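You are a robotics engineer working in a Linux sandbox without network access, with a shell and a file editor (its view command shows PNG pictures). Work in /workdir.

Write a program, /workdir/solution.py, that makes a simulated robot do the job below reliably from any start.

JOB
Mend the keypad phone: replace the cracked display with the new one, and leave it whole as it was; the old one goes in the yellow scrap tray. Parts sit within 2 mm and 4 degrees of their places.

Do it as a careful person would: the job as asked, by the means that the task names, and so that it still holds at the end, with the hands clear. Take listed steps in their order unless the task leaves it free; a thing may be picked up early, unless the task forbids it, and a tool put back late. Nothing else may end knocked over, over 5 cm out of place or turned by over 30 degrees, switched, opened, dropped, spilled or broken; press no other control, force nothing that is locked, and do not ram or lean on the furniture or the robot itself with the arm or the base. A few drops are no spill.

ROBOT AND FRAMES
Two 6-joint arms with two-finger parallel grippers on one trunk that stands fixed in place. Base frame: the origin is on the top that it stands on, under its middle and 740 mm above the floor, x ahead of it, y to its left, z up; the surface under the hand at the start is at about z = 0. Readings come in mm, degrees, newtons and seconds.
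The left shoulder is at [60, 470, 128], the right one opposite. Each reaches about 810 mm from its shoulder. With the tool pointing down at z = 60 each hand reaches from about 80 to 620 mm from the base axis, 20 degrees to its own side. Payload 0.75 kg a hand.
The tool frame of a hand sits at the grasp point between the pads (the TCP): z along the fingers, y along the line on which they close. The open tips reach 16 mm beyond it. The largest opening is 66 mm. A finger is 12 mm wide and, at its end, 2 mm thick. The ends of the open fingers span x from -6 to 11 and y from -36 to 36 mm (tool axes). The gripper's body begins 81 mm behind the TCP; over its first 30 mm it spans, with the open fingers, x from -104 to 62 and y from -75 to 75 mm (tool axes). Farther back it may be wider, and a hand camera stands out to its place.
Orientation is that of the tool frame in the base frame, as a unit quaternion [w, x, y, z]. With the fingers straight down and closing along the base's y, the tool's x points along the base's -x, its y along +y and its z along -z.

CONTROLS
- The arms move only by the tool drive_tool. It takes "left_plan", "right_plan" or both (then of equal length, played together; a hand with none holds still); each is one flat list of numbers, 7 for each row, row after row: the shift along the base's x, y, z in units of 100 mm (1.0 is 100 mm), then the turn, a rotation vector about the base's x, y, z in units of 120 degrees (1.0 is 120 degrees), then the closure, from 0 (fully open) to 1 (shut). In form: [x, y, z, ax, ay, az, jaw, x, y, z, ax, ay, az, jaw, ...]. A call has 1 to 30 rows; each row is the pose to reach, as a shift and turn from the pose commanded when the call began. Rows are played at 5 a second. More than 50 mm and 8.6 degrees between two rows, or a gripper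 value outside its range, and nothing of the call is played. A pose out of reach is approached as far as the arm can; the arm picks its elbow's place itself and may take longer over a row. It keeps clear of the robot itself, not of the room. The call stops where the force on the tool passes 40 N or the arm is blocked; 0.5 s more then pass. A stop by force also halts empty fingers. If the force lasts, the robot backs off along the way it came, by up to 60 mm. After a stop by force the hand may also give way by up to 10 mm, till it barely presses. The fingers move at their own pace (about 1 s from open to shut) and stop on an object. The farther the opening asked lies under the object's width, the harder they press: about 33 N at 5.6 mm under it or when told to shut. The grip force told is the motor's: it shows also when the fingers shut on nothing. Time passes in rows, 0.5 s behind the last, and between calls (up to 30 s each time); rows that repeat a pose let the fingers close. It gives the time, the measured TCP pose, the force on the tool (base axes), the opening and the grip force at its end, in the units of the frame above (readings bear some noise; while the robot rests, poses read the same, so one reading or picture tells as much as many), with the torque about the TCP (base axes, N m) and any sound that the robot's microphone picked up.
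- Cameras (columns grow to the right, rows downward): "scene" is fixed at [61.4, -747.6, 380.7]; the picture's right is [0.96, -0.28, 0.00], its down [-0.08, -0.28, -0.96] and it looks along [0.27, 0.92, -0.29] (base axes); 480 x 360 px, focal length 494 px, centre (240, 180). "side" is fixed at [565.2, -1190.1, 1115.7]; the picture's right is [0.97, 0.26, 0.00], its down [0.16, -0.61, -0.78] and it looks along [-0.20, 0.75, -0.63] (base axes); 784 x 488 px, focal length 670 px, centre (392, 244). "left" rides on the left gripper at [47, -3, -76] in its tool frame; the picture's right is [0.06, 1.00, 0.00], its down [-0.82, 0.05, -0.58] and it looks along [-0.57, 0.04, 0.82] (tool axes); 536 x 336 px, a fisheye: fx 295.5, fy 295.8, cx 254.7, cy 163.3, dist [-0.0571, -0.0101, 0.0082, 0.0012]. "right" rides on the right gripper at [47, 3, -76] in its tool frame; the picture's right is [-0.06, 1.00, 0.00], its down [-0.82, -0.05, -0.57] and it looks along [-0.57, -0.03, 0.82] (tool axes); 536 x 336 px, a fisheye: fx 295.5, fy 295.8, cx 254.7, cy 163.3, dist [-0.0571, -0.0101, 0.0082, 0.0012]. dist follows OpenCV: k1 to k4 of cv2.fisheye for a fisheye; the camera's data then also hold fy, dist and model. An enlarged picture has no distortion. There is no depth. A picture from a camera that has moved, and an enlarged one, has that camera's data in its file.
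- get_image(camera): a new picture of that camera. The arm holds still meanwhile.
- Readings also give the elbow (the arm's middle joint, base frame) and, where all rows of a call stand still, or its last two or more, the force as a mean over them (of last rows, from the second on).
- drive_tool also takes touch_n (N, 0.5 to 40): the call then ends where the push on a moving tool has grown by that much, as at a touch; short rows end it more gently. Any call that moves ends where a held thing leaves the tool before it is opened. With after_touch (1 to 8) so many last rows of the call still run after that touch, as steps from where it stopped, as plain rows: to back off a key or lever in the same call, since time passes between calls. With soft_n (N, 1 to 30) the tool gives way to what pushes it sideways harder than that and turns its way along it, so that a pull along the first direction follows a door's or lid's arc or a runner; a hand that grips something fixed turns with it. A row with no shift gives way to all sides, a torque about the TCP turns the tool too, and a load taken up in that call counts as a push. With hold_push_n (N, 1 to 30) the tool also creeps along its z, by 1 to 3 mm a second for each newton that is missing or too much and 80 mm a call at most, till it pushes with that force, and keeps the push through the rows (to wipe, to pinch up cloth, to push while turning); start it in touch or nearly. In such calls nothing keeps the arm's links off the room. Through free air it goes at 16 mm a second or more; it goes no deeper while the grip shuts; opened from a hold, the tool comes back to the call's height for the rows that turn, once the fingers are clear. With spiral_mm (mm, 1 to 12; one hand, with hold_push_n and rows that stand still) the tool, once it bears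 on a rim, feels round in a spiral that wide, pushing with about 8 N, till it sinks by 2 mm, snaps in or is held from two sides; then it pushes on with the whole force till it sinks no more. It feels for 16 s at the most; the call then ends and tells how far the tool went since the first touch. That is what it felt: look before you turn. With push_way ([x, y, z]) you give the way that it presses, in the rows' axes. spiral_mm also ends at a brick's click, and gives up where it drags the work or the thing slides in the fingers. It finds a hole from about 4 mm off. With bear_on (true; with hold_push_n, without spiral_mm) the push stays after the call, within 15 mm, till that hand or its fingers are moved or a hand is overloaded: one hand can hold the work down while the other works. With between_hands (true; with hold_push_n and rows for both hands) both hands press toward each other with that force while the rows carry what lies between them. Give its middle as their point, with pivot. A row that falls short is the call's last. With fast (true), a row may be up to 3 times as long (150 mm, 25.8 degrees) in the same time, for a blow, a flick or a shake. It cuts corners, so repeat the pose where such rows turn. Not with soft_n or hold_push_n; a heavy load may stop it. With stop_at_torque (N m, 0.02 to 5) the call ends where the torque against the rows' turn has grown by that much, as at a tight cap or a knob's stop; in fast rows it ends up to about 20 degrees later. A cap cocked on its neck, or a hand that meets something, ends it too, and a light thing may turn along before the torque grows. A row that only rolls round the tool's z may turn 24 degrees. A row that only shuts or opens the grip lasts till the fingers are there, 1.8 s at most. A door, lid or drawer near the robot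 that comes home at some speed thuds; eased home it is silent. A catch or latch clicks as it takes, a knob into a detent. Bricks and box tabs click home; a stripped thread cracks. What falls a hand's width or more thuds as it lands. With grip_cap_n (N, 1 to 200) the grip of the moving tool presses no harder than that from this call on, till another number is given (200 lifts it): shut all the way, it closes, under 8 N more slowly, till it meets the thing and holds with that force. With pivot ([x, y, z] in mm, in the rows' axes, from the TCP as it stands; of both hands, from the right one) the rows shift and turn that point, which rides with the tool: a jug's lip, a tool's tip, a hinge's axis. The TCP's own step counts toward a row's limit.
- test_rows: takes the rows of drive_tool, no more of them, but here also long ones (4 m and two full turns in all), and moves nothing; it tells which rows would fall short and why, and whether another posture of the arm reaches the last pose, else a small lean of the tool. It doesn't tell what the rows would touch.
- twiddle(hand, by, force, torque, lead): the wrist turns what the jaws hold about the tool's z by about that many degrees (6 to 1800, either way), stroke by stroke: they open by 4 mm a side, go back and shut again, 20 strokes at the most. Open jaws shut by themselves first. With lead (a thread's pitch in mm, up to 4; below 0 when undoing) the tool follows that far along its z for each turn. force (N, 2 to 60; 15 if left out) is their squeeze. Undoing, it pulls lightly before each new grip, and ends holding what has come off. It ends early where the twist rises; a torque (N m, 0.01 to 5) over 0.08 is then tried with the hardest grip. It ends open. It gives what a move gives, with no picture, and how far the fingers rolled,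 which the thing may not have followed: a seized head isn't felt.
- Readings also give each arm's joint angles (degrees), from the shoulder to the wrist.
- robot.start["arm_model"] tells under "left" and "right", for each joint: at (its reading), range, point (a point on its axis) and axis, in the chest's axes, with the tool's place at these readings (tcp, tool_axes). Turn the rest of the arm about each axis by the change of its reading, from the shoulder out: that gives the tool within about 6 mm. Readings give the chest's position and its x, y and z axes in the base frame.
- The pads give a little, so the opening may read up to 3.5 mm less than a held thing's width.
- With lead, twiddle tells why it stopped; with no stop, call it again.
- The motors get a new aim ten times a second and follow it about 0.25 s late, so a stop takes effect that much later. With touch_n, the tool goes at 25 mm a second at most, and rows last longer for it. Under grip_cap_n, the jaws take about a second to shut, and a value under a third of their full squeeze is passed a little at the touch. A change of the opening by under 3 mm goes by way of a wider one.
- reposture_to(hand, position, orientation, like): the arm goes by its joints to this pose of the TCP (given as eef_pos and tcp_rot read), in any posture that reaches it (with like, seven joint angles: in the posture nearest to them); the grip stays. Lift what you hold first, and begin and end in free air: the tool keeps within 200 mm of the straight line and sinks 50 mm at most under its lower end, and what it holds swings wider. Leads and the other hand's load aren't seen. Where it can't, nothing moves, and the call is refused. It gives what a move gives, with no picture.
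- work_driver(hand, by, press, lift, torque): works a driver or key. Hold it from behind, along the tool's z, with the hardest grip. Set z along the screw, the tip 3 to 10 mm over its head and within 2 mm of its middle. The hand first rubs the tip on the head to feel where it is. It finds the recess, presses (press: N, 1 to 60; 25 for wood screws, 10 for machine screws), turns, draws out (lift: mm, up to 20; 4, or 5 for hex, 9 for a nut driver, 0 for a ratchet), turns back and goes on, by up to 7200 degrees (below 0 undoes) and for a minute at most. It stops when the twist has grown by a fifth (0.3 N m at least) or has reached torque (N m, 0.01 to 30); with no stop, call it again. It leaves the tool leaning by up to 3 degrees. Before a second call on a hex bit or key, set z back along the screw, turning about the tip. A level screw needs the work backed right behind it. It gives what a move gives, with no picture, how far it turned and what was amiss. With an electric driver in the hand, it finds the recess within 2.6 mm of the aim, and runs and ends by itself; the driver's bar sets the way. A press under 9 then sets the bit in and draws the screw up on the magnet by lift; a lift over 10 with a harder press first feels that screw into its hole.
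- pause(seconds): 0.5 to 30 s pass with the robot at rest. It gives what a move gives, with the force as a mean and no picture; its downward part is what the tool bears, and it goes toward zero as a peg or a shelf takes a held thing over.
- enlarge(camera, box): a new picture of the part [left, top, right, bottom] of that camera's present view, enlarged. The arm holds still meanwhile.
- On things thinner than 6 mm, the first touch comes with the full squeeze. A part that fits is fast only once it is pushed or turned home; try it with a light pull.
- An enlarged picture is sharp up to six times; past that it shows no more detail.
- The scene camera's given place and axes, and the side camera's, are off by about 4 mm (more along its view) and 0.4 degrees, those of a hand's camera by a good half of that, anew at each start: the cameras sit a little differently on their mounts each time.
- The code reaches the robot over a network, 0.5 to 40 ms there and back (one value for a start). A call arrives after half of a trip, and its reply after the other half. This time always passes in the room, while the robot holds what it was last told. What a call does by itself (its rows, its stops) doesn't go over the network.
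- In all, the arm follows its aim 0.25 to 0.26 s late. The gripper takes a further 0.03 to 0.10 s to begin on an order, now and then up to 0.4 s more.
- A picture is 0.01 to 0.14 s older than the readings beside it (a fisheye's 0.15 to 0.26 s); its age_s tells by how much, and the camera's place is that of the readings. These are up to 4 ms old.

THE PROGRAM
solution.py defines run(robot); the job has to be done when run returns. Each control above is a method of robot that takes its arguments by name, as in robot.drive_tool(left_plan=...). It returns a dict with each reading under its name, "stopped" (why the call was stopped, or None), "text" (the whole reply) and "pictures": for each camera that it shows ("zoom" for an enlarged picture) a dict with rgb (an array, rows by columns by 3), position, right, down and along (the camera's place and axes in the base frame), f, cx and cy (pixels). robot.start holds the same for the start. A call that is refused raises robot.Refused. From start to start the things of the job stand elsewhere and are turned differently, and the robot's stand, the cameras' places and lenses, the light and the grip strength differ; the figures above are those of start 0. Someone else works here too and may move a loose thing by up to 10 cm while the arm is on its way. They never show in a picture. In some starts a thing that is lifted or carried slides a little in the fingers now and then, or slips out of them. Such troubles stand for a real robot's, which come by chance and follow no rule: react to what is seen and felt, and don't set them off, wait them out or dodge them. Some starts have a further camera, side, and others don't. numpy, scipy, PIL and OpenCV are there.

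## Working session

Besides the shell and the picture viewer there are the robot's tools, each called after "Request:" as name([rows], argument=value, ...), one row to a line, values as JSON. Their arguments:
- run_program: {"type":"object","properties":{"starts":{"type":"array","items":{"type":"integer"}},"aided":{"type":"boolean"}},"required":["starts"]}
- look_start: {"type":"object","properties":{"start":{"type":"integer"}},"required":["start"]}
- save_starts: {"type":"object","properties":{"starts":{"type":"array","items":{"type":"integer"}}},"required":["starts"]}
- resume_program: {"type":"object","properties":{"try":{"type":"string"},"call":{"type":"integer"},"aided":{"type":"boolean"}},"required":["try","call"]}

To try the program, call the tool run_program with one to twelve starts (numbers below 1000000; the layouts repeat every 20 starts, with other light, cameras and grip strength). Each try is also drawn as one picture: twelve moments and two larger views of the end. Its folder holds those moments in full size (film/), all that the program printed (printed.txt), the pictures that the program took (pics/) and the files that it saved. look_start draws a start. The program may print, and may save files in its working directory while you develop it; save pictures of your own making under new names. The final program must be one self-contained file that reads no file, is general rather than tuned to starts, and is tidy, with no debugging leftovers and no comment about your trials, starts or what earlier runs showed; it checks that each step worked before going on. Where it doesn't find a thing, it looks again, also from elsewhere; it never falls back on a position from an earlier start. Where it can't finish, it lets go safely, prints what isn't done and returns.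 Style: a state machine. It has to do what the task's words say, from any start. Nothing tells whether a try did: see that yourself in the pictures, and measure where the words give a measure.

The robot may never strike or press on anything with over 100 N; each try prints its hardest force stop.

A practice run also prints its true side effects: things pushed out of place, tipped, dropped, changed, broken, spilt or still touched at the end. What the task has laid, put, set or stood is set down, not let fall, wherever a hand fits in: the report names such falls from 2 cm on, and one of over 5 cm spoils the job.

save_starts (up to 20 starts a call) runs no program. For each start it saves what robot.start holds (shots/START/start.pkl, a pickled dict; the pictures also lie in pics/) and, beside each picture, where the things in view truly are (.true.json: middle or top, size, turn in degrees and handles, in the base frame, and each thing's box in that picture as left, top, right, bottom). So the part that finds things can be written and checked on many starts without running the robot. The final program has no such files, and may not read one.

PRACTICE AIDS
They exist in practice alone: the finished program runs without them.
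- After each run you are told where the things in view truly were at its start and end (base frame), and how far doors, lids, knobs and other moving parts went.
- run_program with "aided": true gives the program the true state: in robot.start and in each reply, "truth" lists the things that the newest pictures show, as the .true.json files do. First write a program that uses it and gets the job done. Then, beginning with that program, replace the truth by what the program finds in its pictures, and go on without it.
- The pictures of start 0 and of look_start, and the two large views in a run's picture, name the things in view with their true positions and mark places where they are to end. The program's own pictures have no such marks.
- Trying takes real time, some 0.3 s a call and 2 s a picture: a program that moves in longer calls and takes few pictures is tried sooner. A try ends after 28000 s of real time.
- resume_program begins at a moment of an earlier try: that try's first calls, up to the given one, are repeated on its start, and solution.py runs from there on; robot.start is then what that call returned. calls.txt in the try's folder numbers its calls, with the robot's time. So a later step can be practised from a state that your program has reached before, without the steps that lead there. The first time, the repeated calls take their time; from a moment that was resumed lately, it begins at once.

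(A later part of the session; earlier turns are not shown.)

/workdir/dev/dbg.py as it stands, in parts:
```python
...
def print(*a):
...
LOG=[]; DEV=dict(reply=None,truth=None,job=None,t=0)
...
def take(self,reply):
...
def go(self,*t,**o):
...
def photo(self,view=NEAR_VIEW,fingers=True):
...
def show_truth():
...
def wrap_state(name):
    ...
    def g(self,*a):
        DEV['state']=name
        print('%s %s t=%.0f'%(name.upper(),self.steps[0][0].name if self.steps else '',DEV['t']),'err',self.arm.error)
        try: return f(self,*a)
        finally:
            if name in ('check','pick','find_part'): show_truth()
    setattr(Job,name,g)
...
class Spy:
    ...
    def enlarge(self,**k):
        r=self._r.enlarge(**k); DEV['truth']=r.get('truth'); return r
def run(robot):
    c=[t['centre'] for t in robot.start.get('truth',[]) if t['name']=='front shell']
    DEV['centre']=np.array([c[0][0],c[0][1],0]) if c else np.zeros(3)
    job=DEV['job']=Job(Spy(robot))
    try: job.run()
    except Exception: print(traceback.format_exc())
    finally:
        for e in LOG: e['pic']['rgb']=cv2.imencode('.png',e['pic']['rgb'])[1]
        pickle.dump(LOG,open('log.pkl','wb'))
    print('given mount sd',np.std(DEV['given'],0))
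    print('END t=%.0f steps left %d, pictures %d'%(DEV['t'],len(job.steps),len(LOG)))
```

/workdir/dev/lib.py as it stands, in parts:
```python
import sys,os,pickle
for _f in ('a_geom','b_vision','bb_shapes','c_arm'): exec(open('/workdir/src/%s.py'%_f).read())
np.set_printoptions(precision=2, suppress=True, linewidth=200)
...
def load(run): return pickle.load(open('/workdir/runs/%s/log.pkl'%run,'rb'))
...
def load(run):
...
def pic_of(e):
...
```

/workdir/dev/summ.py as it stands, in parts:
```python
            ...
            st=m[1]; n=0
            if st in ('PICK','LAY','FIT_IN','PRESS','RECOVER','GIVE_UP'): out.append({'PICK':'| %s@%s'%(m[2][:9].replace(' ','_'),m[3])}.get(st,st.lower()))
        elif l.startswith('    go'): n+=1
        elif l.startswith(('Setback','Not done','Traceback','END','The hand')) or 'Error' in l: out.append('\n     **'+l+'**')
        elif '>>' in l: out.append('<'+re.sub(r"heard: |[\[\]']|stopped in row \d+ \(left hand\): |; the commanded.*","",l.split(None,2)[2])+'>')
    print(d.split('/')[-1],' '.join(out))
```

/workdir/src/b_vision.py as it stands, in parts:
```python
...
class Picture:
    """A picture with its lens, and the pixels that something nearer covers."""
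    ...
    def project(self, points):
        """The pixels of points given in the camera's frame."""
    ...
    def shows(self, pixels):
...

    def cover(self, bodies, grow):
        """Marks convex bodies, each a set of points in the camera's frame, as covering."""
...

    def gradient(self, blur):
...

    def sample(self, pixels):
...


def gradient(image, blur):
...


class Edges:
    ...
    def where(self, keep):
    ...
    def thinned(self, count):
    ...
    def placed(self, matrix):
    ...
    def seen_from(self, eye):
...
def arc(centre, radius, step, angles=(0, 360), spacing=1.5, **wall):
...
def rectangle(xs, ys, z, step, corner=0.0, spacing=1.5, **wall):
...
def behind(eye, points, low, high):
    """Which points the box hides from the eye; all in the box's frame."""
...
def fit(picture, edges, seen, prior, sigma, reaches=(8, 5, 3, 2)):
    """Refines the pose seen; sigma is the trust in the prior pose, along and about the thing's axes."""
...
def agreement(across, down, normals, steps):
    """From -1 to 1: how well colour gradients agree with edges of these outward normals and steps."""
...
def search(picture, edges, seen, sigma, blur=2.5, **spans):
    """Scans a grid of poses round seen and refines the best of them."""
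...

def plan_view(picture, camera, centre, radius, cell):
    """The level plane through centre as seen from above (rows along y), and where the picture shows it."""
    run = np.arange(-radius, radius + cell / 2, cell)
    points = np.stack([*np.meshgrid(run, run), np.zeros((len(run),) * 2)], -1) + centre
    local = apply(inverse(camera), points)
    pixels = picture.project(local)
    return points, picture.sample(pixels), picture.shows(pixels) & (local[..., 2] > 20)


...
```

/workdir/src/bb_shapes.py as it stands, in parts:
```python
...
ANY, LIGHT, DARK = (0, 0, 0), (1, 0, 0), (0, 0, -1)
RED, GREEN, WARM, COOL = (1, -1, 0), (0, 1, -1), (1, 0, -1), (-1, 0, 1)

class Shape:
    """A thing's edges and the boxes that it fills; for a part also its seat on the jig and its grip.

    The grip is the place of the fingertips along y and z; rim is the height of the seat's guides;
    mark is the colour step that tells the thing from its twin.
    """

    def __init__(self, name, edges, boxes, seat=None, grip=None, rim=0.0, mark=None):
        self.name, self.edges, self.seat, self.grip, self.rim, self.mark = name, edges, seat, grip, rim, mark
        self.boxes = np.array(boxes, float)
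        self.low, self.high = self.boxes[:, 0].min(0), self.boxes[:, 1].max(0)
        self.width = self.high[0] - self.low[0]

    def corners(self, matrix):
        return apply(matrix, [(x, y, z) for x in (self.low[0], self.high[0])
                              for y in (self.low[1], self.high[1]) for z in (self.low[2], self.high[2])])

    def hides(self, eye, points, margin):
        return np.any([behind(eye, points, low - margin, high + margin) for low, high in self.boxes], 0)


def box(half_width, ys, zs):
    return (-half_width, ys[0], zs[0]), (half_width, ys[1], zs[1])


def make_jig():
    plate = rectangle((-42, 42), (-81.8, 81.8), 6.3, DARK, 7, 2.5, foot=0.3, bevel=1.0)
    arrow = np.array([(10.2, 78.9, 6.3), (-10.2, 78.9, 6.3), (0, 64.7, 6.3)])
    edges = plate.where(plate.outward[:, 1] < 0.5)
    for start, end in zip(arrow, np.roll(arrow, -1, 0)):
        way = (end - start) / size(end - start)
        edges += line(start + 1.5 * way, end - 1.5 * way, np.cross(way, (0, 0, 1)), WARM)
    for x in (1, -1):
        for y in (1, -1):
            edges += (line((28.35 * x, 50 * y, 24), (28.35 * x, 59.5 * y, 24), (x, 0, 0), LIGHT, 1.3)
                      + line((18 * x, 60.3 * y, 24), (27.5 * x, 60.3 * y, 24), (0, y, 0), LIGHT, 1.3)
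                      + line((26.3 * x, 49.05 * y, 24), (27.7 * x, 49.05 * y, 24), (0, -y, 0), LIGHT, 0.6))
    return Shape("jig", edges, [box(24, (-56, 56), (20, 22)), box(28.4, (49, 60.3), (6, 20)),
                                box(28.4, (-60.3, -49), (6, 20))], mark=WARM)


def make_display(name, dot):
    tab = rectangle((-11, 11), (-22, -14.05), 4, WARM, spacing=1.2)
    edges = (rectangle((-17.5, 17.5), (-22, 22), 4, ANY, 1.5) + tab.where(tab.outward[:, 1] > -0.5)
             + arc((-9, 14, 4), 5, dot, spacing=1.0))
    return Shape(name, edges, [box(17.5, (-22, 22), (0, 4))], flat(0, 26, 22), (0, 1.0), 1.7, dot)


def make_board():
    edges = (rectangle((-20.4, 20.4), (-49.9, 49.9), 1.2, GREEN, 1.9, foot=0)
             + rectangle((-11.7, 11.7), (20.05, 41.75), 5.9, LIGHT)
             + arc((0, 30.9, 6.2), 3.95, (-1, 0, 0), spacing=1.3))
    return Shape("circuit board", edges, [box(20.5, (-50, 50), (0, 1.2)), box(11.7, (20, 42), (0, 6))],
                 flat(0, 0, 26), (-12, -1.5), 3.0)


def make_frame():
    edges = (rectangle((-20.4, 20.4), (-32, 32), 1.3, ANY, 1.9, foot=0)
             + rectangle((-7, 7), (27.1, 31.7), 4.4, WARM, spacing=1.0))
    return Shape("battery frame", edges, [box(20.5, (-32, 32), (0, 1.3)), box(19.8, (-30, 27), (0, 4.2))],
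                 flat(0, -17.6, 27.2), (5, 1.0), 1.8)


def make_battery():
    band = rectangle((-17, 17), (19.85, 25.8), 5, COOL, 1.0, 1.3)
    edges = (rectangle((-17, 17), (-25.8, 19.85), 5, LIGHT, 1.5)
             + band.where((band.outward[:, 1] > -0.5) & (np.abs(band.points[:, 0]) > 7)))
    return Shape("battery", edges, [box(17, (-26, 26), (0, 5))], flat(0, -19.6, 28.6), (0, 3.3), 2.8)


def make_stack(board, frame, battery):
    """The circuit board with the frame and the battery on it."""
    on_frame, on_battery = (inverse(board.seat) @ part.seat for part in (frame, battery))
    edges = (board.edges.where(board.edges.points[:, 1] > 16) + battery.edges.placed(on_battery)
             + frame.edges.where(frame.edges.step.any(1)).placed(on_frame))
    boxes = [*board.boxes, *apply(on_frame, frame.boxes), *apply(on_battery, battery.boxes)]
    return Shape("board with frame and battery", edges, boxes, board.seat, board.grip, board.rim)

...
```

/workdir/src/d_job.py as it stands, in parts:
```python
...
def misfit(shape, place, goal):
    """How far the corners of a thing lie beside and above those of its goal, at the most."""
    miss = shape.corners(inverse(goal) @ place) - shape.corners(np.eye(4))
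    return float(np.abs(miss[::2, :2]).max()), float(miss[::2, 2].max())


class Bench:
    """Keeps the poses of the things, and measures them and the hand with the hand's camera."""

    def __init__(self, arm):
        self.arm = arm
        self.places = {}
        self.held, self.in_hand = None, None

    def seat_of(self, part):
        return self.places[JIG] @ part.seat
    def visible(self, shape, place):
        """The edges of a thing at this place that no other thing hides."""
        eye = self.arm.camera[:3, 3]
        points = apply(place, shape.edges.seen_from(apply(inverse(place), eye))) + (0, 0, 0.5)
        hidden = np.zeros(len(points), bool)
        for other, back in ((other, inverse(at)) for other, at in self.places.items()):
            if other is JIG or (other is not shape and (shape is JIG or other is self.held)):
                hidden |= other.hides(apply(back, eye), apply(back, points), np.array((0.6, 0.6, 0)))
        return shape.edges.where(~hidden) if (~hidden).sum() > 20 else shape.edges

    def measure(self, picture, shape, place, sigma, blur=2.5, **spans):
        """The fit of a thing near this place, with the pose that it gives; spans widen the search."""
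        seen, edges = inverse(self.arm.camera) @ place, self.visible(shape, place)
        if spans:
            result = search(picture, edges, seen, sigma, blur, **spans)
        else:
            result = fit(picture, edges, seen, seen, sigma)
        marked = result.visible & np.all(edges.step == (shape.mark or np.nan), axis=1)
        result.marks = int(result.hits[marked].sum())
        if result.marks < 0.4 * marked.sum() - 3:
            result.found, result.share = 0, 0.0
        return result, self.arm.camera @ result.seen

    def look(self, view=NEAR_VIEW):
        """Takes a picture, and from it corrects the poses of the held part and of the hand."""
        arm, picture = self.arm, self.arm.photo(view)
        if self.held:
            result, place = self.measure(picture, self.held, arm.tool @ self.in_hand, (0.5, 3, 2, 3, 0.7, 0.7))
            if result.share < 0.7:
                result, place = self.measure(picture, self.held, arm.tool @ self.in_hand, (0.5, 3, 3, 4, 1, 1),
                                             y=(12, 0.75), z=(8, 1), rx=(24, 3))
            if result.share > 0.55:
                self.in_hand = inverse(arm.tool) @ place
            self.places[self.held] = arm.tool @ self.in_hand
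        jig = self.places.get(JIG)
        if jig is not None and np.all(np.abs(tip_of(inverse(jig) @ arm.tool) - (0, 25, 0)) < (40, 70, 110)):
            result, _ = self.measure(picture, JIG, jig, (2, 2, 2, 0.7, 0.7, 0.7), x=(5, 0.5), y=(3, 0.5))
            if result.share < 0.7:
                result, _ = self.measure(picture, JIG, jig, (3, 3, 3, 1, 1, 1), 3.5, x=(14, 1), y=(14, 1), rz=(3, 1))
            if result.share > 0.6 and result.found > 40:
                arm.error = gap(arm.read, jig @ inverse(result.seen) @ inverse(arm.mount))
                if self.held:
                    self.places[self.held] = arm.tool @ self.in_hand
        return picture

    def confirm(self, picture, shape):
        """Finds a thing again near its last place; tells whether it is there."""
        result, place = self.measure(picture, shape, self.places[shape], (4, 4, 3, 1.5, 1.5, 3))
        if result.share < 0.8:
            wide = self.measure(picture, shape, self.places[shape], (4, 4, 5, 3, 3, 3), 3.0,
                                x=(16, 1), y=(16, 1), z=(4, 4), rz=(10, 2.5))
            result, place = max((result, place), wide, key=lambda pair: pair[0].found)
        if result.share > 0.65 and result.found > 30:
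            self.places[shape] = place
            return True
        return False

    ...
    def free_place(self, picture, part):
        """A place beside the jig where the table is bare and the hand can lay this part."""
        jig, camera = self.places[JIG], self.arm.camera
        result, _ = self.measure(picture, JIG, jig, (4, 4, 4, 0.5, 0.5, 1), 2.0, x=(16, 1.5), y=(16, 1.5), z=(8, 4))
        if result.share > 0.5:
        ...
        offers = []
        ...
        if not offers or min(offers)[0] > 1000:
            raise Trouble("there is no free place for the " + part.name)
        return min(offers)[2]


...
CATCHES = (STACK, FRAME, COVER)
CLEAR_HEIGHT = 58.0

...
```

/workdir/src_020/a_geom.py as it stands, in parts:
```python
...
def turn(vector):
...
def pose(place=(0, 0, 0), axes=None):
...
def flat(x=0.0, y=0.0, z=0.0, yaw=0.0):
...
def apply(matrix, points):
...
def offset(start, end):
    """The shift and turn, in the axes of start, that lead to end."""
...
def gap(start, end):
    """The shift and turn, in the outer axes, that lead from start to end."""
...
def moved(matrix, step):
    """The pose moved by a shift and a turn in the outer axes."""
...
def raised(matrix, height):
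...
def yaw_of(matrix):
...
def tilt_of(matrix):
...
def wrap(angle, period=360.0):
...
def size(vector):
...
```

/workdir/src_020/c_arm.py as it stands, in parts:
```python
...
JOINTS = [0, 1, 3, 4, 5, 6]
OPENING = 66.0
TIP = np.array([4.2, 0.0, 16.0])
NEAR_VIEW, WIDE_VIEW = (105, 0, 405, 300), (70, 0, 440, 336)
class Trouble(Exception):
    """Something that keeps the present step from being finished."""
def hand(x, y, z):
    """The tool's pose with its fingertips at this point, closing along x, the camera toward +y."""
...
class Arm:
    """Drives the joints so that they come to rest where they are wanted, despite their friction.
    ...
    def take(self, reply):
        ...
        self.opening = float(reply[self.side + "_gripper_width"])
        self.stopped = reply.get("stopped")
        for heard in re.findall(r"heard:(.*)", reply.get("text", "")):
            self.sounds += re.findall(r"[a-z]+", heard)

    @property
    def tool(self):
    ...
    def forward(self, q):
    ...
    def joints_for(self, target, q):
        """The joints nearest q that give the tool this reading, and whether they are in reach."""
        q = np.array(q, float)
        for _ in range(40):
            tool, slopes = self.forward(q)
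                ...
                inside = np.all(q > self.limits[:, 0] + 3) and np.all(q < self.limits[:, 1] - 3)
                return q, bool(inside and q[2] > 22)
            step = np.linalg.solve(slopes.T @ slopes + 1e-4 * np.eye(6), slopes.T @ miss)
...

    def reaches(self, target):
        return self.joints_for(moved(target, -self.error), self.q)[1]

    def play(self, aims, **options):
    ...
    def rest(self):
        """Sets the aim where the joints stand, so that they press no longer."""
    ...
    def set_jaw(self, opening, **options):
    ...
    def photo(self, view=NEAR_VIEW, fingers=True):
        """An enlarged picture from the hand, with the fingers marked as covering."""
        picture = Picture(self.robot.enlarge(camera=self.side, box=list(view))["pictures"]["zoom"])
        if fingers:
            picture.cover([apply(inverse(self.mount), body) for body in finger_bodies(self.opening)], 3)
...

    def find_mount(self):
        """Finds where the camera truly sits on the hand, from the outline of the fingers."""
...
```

View /workdir/v/a.png

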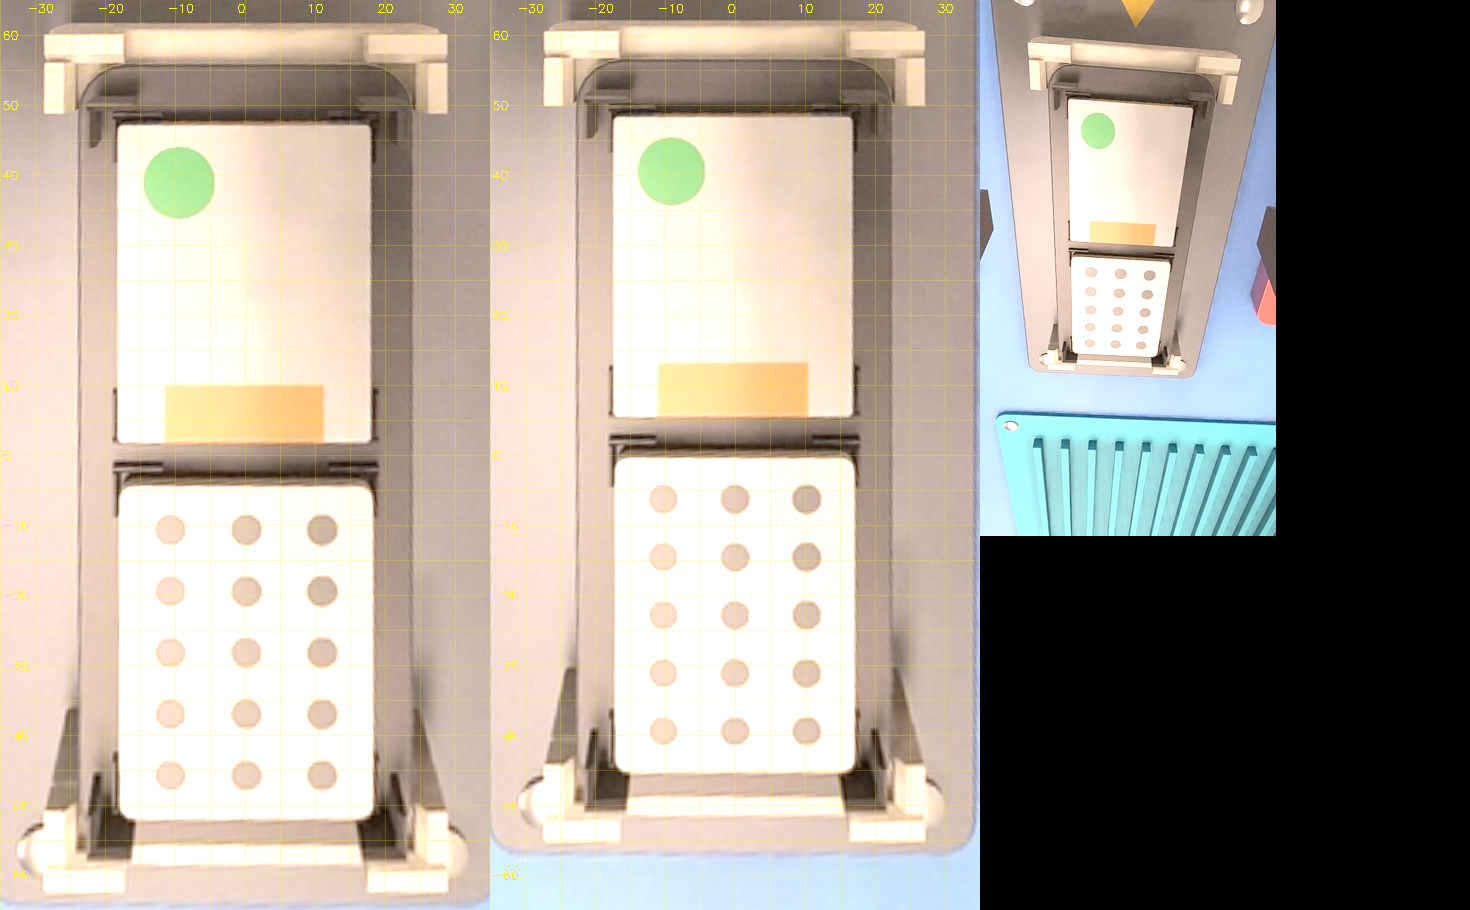

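View /workdir/v/b.png

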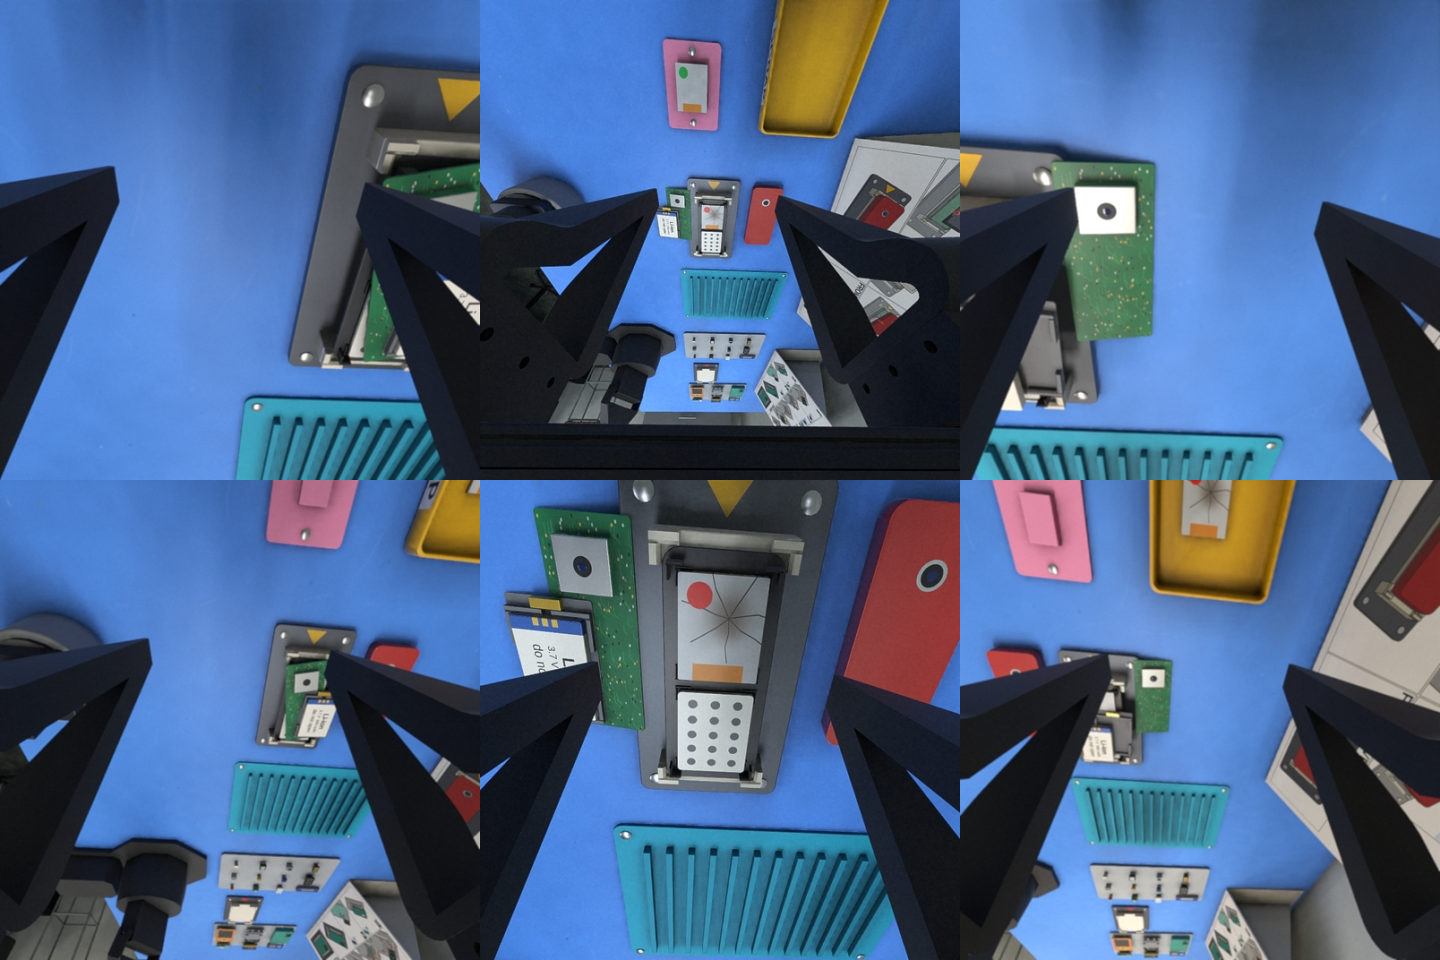

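```bash
cd /workdir && cp -r src src_021 && python - <<'E'
def sub(f,a,b):
    s=open(f).read(); assert s.count(a)==1,(f,a,s.count(a)); open(f,'w').write(s.replace(a,b))
V='src/b_vision.py'; A='src/c_arm.py'
s=open(V).read(); i=s.index('def plan_view')
open(V,'w').write(s[:i]+'''def plan_view(picture, seen, radius, cell):
    """The plane z = 0 of the frame seen, as from straight above (rows along y), and where it is in view."""
    run = np.arange(-radius, radius + cell / 2, cell)
    points = np.stack([*np.meshgrid(run, run), np.zeros((len(run),) * 2)], -1)
    local = apply(seen, points)
    pixels = picture.project(local)
    return points, picture.sample(pixels), picture.shows(pixels) & (local[..., 2] > 20)


def hunt(picture, edges, seen, radius, count):
    """The likeliest poses, with their scores, of a thing that lies at any yaw on the plane of the frame seen."""
    cell, edges = 1.5, edges.thinned(70)
    top, margin = np.median(edges.points[:, 2]), int(np.abs(edges.points).max() * 1.5 / cell) + 8
    points, view, shown = plan_view(picture, seen @ flat(z=top), radius + margin * cell, cell)
    across, down = gradient(view, 1.0)
    eye, span, responses = inverse(seen)[:3, 3], len(view) - 2 * margin, {}
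    best, best_yaw = np.full((span, span), -np.inf, np.float32), np.zeros((span, span))
    for yaw in range(0, 360, 4):
        turned = edges.placed(flat(yaw=yaw))
        spots = turned.seen_from(eye)
        spots = eye + (spots - eye) * ((eye[2] - top) / (eye[2] - spots[:, 2:]))
        cells = np.clip(np.round(spots[:, :2] / cell), -margin, margin).astype(int) + margin
        sectors = np.round(np.degrees(np.arctan2(turned.outward[:, 1], turned.outward[:, 0])) / 20) % 18
        score = np.zeros((span, span), np.float32)
        for (u, v), sector, step in zip(cells, sectors, turned.step):
            key = (sector, *step)
            if key not in responses:
                response = agreement(across, down, turn((0, 0, 20 * sector))[:2, 0], step) * shown
                responses[key] = cv2.dilate(response.astype(np.float32), np.ones((3, 3), np.uint8))
            score += responses[key][v:v + span, u:u + span]
        best_yaw[score > best] = yaw
        best = np.maximum(best, score)
    guesses = []
    for _ in range(count):
        v, u = np.unravel_index(best.argmax(), best.shape)
        guesses.append((best[v, u], seen @ flat(*points[v + margin, u + margin, :2], 0, best_yaw[v, u])))
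        cv2.circle(best, (int(u), int(v)), 5, -1e9, -1)
    return guesses


''')
sub(A,'''        self.stopped = reply.get("stopped")
        for heard''','''        self.stopped = reply.get("stopped")
        self.listen(reply)

    def listen(self, reply):
        for heard''')
sub(A,'''        picture = Picture(self.robot.enlarge(camera=self.side, box=list(view))["pictures"]["zoom"])
''','''        reply = self.robot.enlarge(camera=self.side, box=list(view))
        self.listen(reply)
        picture = Picture(reply["pictures"]["zoom"])
''')
sub(A,'''        """The joints nearest q that give the tool this reading, and whether they are in reach."""
        q = np.array(q, float)
''','''        """The joints nearest q that give the tool this reading, and whether that posture is allowed.

        The elbow stays bent, and the upper arm does not lean back into the room behind the shoulder.
        """
        q, lean = np.array(q, float), min(q[1] - 0.2, -15.0)
''')
sub(A,"bool(inside and q[2] > 22)","bool(inside and q[1] > lean and q[2] > 22)")
sub(A,'''        return self.joints_for(moved(target, -self.error), self.q)[1]
''','''        """Whether the tool can be there, with the gripper's body clear of the trunk."""
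        ends = apply(target, [(62, 0, -76), (0, 0, 0), (-104, 0, -81)])
        clear = np.all((np.hypot(ends[:, 0], ends[:, 1]) > 58) & (ends[:, 0] > 0))
        return bool(clear) and self.joints_for(moved(target, -self.error), USUAL_POSTURE)[1]
''')
sub(A,"OPENING = 66.0\n","USUAL_POSTURE = (55.0, 10.0, 100.0, 0.0, 70.0, -10.0)\nOPENING = 66.0\n")
S='src/bb_shapes.py'
s=open(S).read()
i=s.index('class Shape'); j=s.index('def box(')
s=s[:i]+'''class Shape:
    """A thing's edges and the boxes that it fills, its base first.

    mark is the colour step that tells the thing from its like. A part also has a seat on the jig, with
    guides of height rim, and a grip: the usual y and z of the fingertips, and the highest z that holds.
    Parts that are carried as one have pieces: the upper and the lower.
    """

    def __init__(self, name, edges, boxes, mark=None, seat=None, rim=0.0, grip=None, pieces=()):
        self.name, self.edges, self.boxes, self.mark = name, edges, np.array(boxes, float), mark
        self.seat, self.rim, self.grip, self.pieces = seat, rim, grip, pieces
        self.low, self.high = self.boxes[:, 0].min(0), self.boxes[:, 1].max(0)
        self.width = self.high[0] - self.low[0]
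        self.layers = [edges]

    def corners(self, matrix):
        return apply(matrix, [(x, y, z) for x in (self.low[0], self.high[0])
                              for y in (self.low[1], self.high[1]) for z in (self.low[2], self.high[2])])

    def hides(self, eye, points, margin):
        return np.any([behind(eye, points, low - margin, high + margin) for low, high in self.boxes], 0)

    def fills(self, points):
        return np.any([np.all((points > low) & (points < high), -1) for low, high in self.boxes], 0)

    def spans(self, points, margin=0.0):
        """Which points lie over or under the thing."""
        return np.all((points[..., :2] > self.low[:2] - margin) & (points[..., :2] < self.high[:2] + margin), -1)


def fourfold(xs, ys, zs):
    """A box and its mirror images across the x and y axes."""
    return [np.sort([(x * xs[0], y * ys[0], zs[0]), (x * xs[1], y * ys[1], zs[1])], axis=0)
            for x in (1, -1) for y in (1, -1)]


'''+s[j:]
i=s.index('    return Shape("jig"')
s=s[:i]+'''    return Shape("jig", edges, [box(24, (-56, 56), (20, 22)), box(28.4, (49, 60.3), (6, 20)),
                                box(28.4, (-60.3, -49), (6, 20))], WARM)


def make_display(name, dot):
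    tab = rectangle((-11, 11), (-22, -14.05), 4, WARM, spacing=1.2)
    edges = (rectangle((-17.5, 17.5), (-22, 22), 4, ANY, 1.5) + tab.where(tab.outward[:, 1] > -0.5)
             + arc((-9, 14, 4), 5, dot, spacing=1.0))
    return Shape(name, edges, [box(17.5, (-22, 22), (0, 4))], dot, flat(0, 26, 22), 1.7, (0, 1.0, 2.2))


def make_board():
    edges = (rectangle((-20.4, 20.4), (-49.9, 49.9), 1.2, GREEN, 1.9, foot=0)
             + rectangle((-11.7, 11.7), (20.05, 41.75), 5.9, LIGHT)
             + arc((0, 30.9, 6.2), 3.95, (-1, 0, 0), spacing=1.3))
    return Shape("circuit board", edges, [box(20.5, (-50, 50), (0, 1.2)), box(11.7, (20, 42), (0, 6))],
                 None, flat(0, 0, 26), 3.0, (-12, -1.5, 0.8))


def make_frame():
    edges = (rectangle((-20.4, 20.4), (-32, 32), 1.3, ANY, 1.9, foot=0)
             + rectangle((-7, 7), (27.1, 31.7), 4.4, WARM, spacing=1.0))
    return Shape("battery frame", edges, [box(20.5, (-32, 32), (0, 1.3)), box(19.8, (-30, 27), (0, 4.2))],
                 WARM, flat(0, -17.6, 27.2), 1.8, (0, 1.7, 2.8))


def make_battery():
    band = rectangle((-17, 17), (19.85, 25.8), 5, COOL, 1.0, 1.3)
    edges = (rectangle((-17, 17), (-25.8, 19.85), 5, LIGHT, 1.5)
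             + band.where((band.outward[:, 1] > -0.5) & (np.abs(band.points[:, 0]) > 7)))
    return Shape("battery", edges, [box(17, (-26, 26), (0, 5))], COOL, flat(0, -19.6, 28.6), 2.8, (0, 2.6, 3.6))


def make_cover():
    edges = (rectangle((-24.05, 24.05), (-56.05, 56.05), 13.9, RED, 7.5, 2, foot=0.5, bevel=0.75)
             + arc((0, 30.9, 13.9), 6.05, (-1, 1, 0), spacing=1.3))
    return Shape("battery cover", edges, [box(24, (-56, 56), (0, 14))], (-1, 1, 0), flat(0, 0, 22), 6.5,
                 (0, 5.0, 9.0))


def pile(name, upper, lower, uncovered):
    """Two parts that are carried as one; uncovered tells which edges of the lower one stay in view."""
    on_top = inverse(lower.seat) @ upper.seat
    shape = Shape(name, lower.edges.where(uncovered) + upper.edges.placed(on_top),
                  [*lower.boxes, *apply(on_top, upper.boxes)], None, lower.seat, lower.rim, lower.grip,
                  (upper, lower))
    shape.layers = [lower.edges.where(uncovered)] + [edges.placed(on_top) for edges in upper.layers]
    return shape


JIG, COVER, BOARD, FRAME, BATTERY = make_jig(), make_cover(), make_board(), make_frame(), make_battery()
OLD, NEW = make_display("cracked display", RED), make_display("new display", (-1, 1, 0))
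PACK = pile("frame with battery", BATTERY, FRAME, FRAME.edges.step.any(1))
STACK = pile("board with frame and battery", PACK, BOARD, BOARD.edges.points[:, 1] > 16)
TRAY = Shape("scrap tray", rectangle((-50, 50), (-65, 65), 24, WARM, 12, 3, foot=0, bevel=1.0),
             [box(50, (-65, 65), (0, 4))] + fourfold((46, 50), (0, 65), (0, 24))
             + fourfold((0, 50), (61, 65), (0, 24)))
FITTINGS = Shape("plate, keypad and guides", None,
                 [box(42, (-82, 82), (0, 6.3)), box(17.5, (-48, -2), (22, 26))]
                 + fourfold((18, 28.4), (49, 60.3), (20, 24)) + fourfold((16, 23), (44, 52), (22, 29)))


'''
open(S,'w').write(s)
E
cat > src/d_bench.py <<'E'
# ---------------------------------------------------------------------------
# What is known of the bench
# ---------------------------------------------------------------------------

HALF_TURN = flat(yaw=180)
LAYBY = 105.0


def tip_of(tool):
    return apply(tool, TIP)


def heading(tool):
    """The hand's yaw, counted so that the wrist's stop is never passed."""
    return wrap(yaw_of(tool @ inverse(hand(0, 0, 0))) - 25) + 25


def facing(place):
    """The half turn, or none, with which the wrist can line the hand up with a thing."""
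    return np.eye(4) if -100 < heading(place @ hand(0, 0, 0)) < 150 else HALF_TURN


def level(place):
    return flat(*place[:3, 3], yaw_of(place))


def misfit(shape, place, goal):
    """How far the corners of a thing lie beside and above those of its goal, at the most."""
    miss = shape.corners(inverse(goal) @ place) - shape.corners(np.eye(4))
    return float(np.abs(miss[::2, :2]).max()), float(miss[::2, 2].max())


def hues(view):
    view = cv2.GaussianBlur(view, (0, 0), 0.8)
    return view / (view.sum(-1, keepdims=True) + 1)


class Bench:
    """Keeps the poses of the things, and measures them and the hand with the hand's camera."""

    def __init__(self, arm):
        self.arm = arm
        self.places = {}
        self.held, self.in_hand = None, None
        self.table_points, self.table_taken = None, None

    def seat_of(self, part):
        return self.places[JIG] @ part.seat

    def on_jig(self, place):
        """The middle of a thing at this place, in the jig's frame."""
        return apply(inverse(self.places[JIG]), place[:3, 3])

    def visible(self, shape, place):
        """The edges of a thing at this place that no other thing hides."""
        eye = self.arm.camera[:3, 3]
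        points = apply(place, shape.edges.seen_from(apply(inverse(place), eye))) + (0, 0, 0.5)
        hidden = np.zeros(len(points), bool)
        for other, back in ((other, inverse(at)) for other, at in self.places.items()):
            if other is JIG or (other is not shape and (shape is JIG or other is self.held)):
                hidden |= other.hides(apply(back, eye), apply(back, points), np.array((0.6, 0.6, 0)))
        return shape.edges.where(~hidden) if (~hidden).sum() > 20 else shape.edges

    def measure(self, picture, shape, place, sigma, blur=2.5, **spans):
        """The fit of a thing near this place, with the pose that it gives; spans widen the search."""
        seen, edges = inverse(self.arm.camera) @ place, self.visible(shape, place)
        if spans:
            result = search(picture, edges, seen, sigma, blur, **spans)
        else:
            result = fit(picture, edges, seen, seen, sigma)
        marked = result.visible & np.all(edges.step == (shape.mark or np.nan), axis=1)
        result.marks = int(result.hits[marked].sum())
        if result.marks < 0.4 * marked.sum() - 3:
            result.found, result.share = 0, 0.0
        return result, self.arm.camera @ result.seen

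    def look(self, view=NEAR_VIEW):
        """Takes a picture, and from it corrects the poses of the held part and of the hand."""
        arm, picture = self.arm, self.arm.photo(view)
        if self.held:
            self.places[self.held] = arm.tool @ self.in_hand
            result, place = self.measure(picture, self.held, self.places[self.held], (0.5, 3, 2, 3, 0.7, 0.7))
            if result.share < 0.7:
                wide = self.measure(picture, self.held, self.places[self.held], (0.5, 3, 3, 4, 1, 1),
                                    y=(12, 0.75), z=(8, 1), rx=(24, 3))
                result, place = max((result, place), wide, key=lambda pair: pair[0].found)
            if result.share > 0.5:
                self.in_hand, self.places[self.held] = inverse(arm.tool) @ place, place
        jig = self.places.get(JIG)
        if jig is not None and np.all(np.abs(tip_of(inverse(jig) @ arm.tool) - (0, 15, 0)) < (75, 80, 125)):
            result, _ = self.measure(picture, JIG, jig, (2, 2, 2, 0.7, 0.7, 0.7), x=(5, 0.5), y=(3, 0.5))
            if result.share < 0.7:
                result, _ = self.measure(picture, JIG, jig, (3, 3, 3, 1, 1, 1), 3.5, x=(14, 1), y=(14, 1), rz=(3, 1))
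            if result.share > 0.6 and result.found > 40:
                arm.error = gap(arm.read, jig @ inverse(result.seen) @ inverse(arm.mount))
                if self.held:
                    self.places[self.held] = arm.tool @ self.in_hand
        return picture

    def confirm(self, picture, shape):
        """Finds a thing again near its last place; tells whether it is there."""
        result, place = self.measure(picture, shape, self.places[shape], (4, 4, 3, 2, 2, 3))
        if result.share < 0.8:
            _, rough = self.measure(picture, shape, self.places[shape], (4, 4, 5, 4, 4, 3), 3.0,
                                    x=(16, 1), y=(16, 1), z=(4, 4), rz=(10, 2.5))
            wide = self.measure(picture, shape, rough, (4, 4, 5, 4, 4, 3))
            result, place = max((result, place), wide, key=lambda pair: pair[0].found)
        if result.share > 0.62 and result.found > 30:
            self.places[shape] = place
            return True
        return False

    def is_whole(self, picture, shape):
        """Whether the layers of a pile still lie on one another as they do in the phone."""
        seen, shifts = inverse(self.arm.camera) @ self.places[shape], []
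        for edges in shape.layers:
            result = fit(picture, edges, seen, seen, (3, 3, 0.3, 0.3, 0.3, 2))
            if result.share < 0.4:
                return False
            shifts.append(apply(inverse(seen) @ result.seen, edges.points)[:, :2] - edges.points[:, :2])
        return np.ptp(np.concatenate(shifts), axis=0).max() < 1.2

    def spot(self, picture, shape, planes, radius):
        """Looks for a thing that lies on or near one of the planes; tells whether it was found."""
        camera, sway = self.arm.camera, 1.5 if shape in (JIG, TRAY) else 10.0
        guesses = [guess for plane in planes
                   for guess in hunt(picture, shape.edges, inverse(camera) @ plane, radius, 4)]
        results = []
        for _, seen in sorted(guesses, key=lambda guess: -guess[0])[:6]:
            for place in (camera @ seen, camera @ seen @ HALF_TURN):
                _, place = self.measure(picture, shape, place, (8, 8, 12, sway, sway, 4), 2.5,
                                        x=(4, 1), y=(4, 1), z=(8, 4), rz=(4, 2))
                result, place = self.measure(picture, shape, place, (8, 8, 12, sway, sway, 4))
                if result.share > 0.6 and -15 < place[2, 3] < 45 and (result.marks > 6 or not shape.mark):
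                    results.append((result.found * result.share, len(results), place))
        if not results or max(results)[0] < 0.3 * len(shape.edges.points):
            return False
        self.places[shape] = level(max(results)[2]) if shape in (JIG, TRAY) else max(results)[2]
        return True

    def lies_on(self, upper, lower):
        """Whether one thing reaches over the base of another."""
        (x0, y0, _), (x1, y1, top) = upper.boxes[0]
        points = [(x, y, top) for x in np.linspace(x0, x1, 9) for y in np.linspace(y0, y1, 19)]
        points = apply(inverse(self.places[lower]) @ self.places[upper], points)
        over = points[lower.spans(points)]
        return len(over) > 0 and over[:, 2].mean() > lower.boxes[0, 1, 2]

    def floor(self, part, place, y, inner, outer):
        """The lowest z in the part's frame that fingertips reach, at this y and between these half openings."""
        x, side, along, z = np.meshgrid(np.arange(inner, outer + 12), (1, -1), np.arange(-11.0, 12, 2),
                                        np.arange(-6, 26, 0.5), indexing="ij")
        points = apply(place, np.stack([x * side, y + along, z], -1))
        solid = points[..., 2] < 0
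        for other, at in [*self.places.items(), (FITTINGS, self.places[JIG])]:
            if other is not part:
                solid |= other.fills(apply(inverse(at), points))
        taper = np.maximum(np.maximum((x - outer - 2) / 0.43, (np.abs(along) - 6) / 0.3), 0)
        return float(np.max(z + 0.25 - taper, where=solid, initial=-6.0))

    def map_table(self, picture):
        """Notes where the table round the jig is bare (0) and where it is taken (1)."""
        result, _ = self.measure(picture, JIG, self.places[JIG], (4, 4, 4, 0.5, 0.5, 1), 2.0,
                                 x=(16, 1.5), y=(16, 1.5), z=(8, 4))
        seen = result.seen if result.share > 0.5 else inverse(self.arm.camera) @ self.places[JIG]
        self.table_points, view, shown = plan_view(picture, seen, 190, 3.0)
        hue = hues(view)
        usual = np.median(hue[shown & (self.table_points[..., 1] > -80)], axis=0)
        if self.table_taken is None:
            self.table_taken = np.full(shown.shape, 0.005)
        self.table_taken[shown] = (np.linalg.norm(hue - usual, axis=-1) > 0.1)[shown]

    def free_place(self, part):
        """A place beside the jig, crosswise to it, where the table is bare and the hand can work."""
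        taken, points = self.table_taken.copy(), apply(self.places[JIG], self.table_points)
        for shape, place in self.places.items():
            if shape is not part:
                taken[shape.spans(apply(inverse(place), points), 2)] = 1
        offers = []
        for x in (-LAYBY, LAYBY):
            for y in range(-70, 141, 10):
                place = self.places[JIG] @ flat(x, y, 0, 90)
                under = part.spans(apply(inverse(place), points), np.array((10, 1)))
                tools = [place @ hand(10, part.grip[0] - 10, 0), place @ hand(-10, part.high[1] - 18, 60)]
                if all(self.arm.reaches(tool) for tool in tools):
                    best_y = 70 if part is COVER else 0
                    offers.append((abs(y - best_y) + 20 * (x > 0) + 8000 * taken[under].mean(), len(offers), place))
        if not offers or min(offers)[0] > 800:
            raise Trouble("there is no free place for the " + part.name)
        return min(offers)[2]

    def is_over_tray(self, picture):
        """Whether the tray's yellow floor shows on all sides of the held part."""
        below = flat(*self.places[self.held][:2, 3], 4)
        picture.cover([self.held.corners(inverse(self.arm.camera) @ self.places[self.held])], 4)
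        points, view, shown = plan_view(picture, inverse(self.arm.camera) @ below, 30, 2.0)
        hue = hues(view)[shown & (np.linalg.norm(points, axis=-1) < 30)]
        return len(hue) == 0 or np.mean(hue[:, 0] > hue[:, 2] + 0.1) > 0.9


E
cat > src/e_job.py <<'E'
# ---------------------------------------------------------------------------
# The job: a state machine that carries one part after another to its goal
# ---------------------------------------------------------------------------

ASIDE, SCRAP, HOME = "aside", "scrap", "home"
CATCHES = {STACK: 1, PACK: 1, FRAME: 1, COVER: 2}
CLEAR_HEIGHT = 58.0
LOOKOUTS = [(300, 290, 190), (270, 160, 190), (360, 400, 170), (390, 250, 170), (190, 190, 170),
            (330, 80, 150), (190, 70, 150)]


class Job:
    """Each state is a method that returns the next state."""

    def __init__(self, robot):
        self.robot, self.arm = robot, Arm(robot, "left")
        self.bench = Bench(self.arm)
        self.places = self.bench.places
        self.to_fit, self.fitted = [NEW, STACK, COVER], []
        self.scrapped, self.tray_checked = False, False
        self.lost, self.loose_on_top = {}, []
        self.part, self.purpose, self.goal = None, None, None
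        self.catches, self.setbacks, self.misfits = 2, 0, 0

    def run(self):
        state = self.make_room
        while state:
            try:
                state = state()
            except (Trouble, self.robot.Refused) as trouble:
                print("Setback:", trouble)
                self.setbacks += 1
                state = self.recover if self.setbacks <= SETBACKS else self.give_up

    # Moves

    def move(self, *targets, **options):
        arm, part = self.arm, self.bench.held
        done = arm.go(*targets, **options)
        if part and not self.grips(part):
            self.lost[part], self.bench.held = arm.tool @ self.bench.in_hand, None
            del self.places[part]
            raise Trouble("the %s left the fingers" % part.name)
        if not done:
            raise Trouble("the arm was stopped: %s" % arm.stopped)

    def grips(self, part):
        return -3.6 < self.arm.opening - part.width < 1.0

    def rise(self, height):
        """Lifts the fingertips straight up to this height, unless they are there."""
        if tip_of(self.arm.tool)[2] < height - 3:
            self.move(raised(self.arm.tool, height - tip_of(self.arm.tool)[2]), pace=8, free=False)

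    def cross(self, *targets, pace=25.0):
        """Goes through the targets, turning the wrist the way round that its stops allow."""
        swing = heading(targets[0]) - heading(self.arm.tool)
        if abs(swing) > 150:
            self.move(moved(self.arm.tool, np.array((0, 0, 0, 0, 0, swing / 2))), pace=pace)
        self.move(*targets, pace=pace)

    def travel(self, target, height=CLEAR_HEIGHT, pace=28.0):
        """Goes up, across with the fingertips no lower than this, and down to the target."""
        step = gap(self.arm.tool, target)
        if size(step[:2]) > 5 or abs(step[5]) > 10:
            self.rise(height)
            if tip_of(target)[2] < height - 3:
                self.cross(raised(target, height - tip_of(target)[2]), pace=pace)
        self.cross(target, pace=pace)

    def way_to(self, goal):
        """The places on the way of the held part, which crosses the jig's edge along its length.

        Should it slip there, it tips over its end, and its sides stay free for the fingers.
        """
        here, there = (self.bench.on_jig(place) for place in (self.places[self.part], goal))
        sides = [0 if JIG.spans(point) else np.sign(point[0]) for point in (here, there)]
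        if self.part in (OLD, NEW):
            stations = [flat(0, 105)] if sides.count(0) == 1 else []
        elif sides[0] != sides[1]:
            stations = [flat(side * LAYBY, 0, 0, 90) for side in (sides[0], 0, sides[1])]
            stations = stations[sides[0] == 0:3 - (sides[1] == 0)]
        else:
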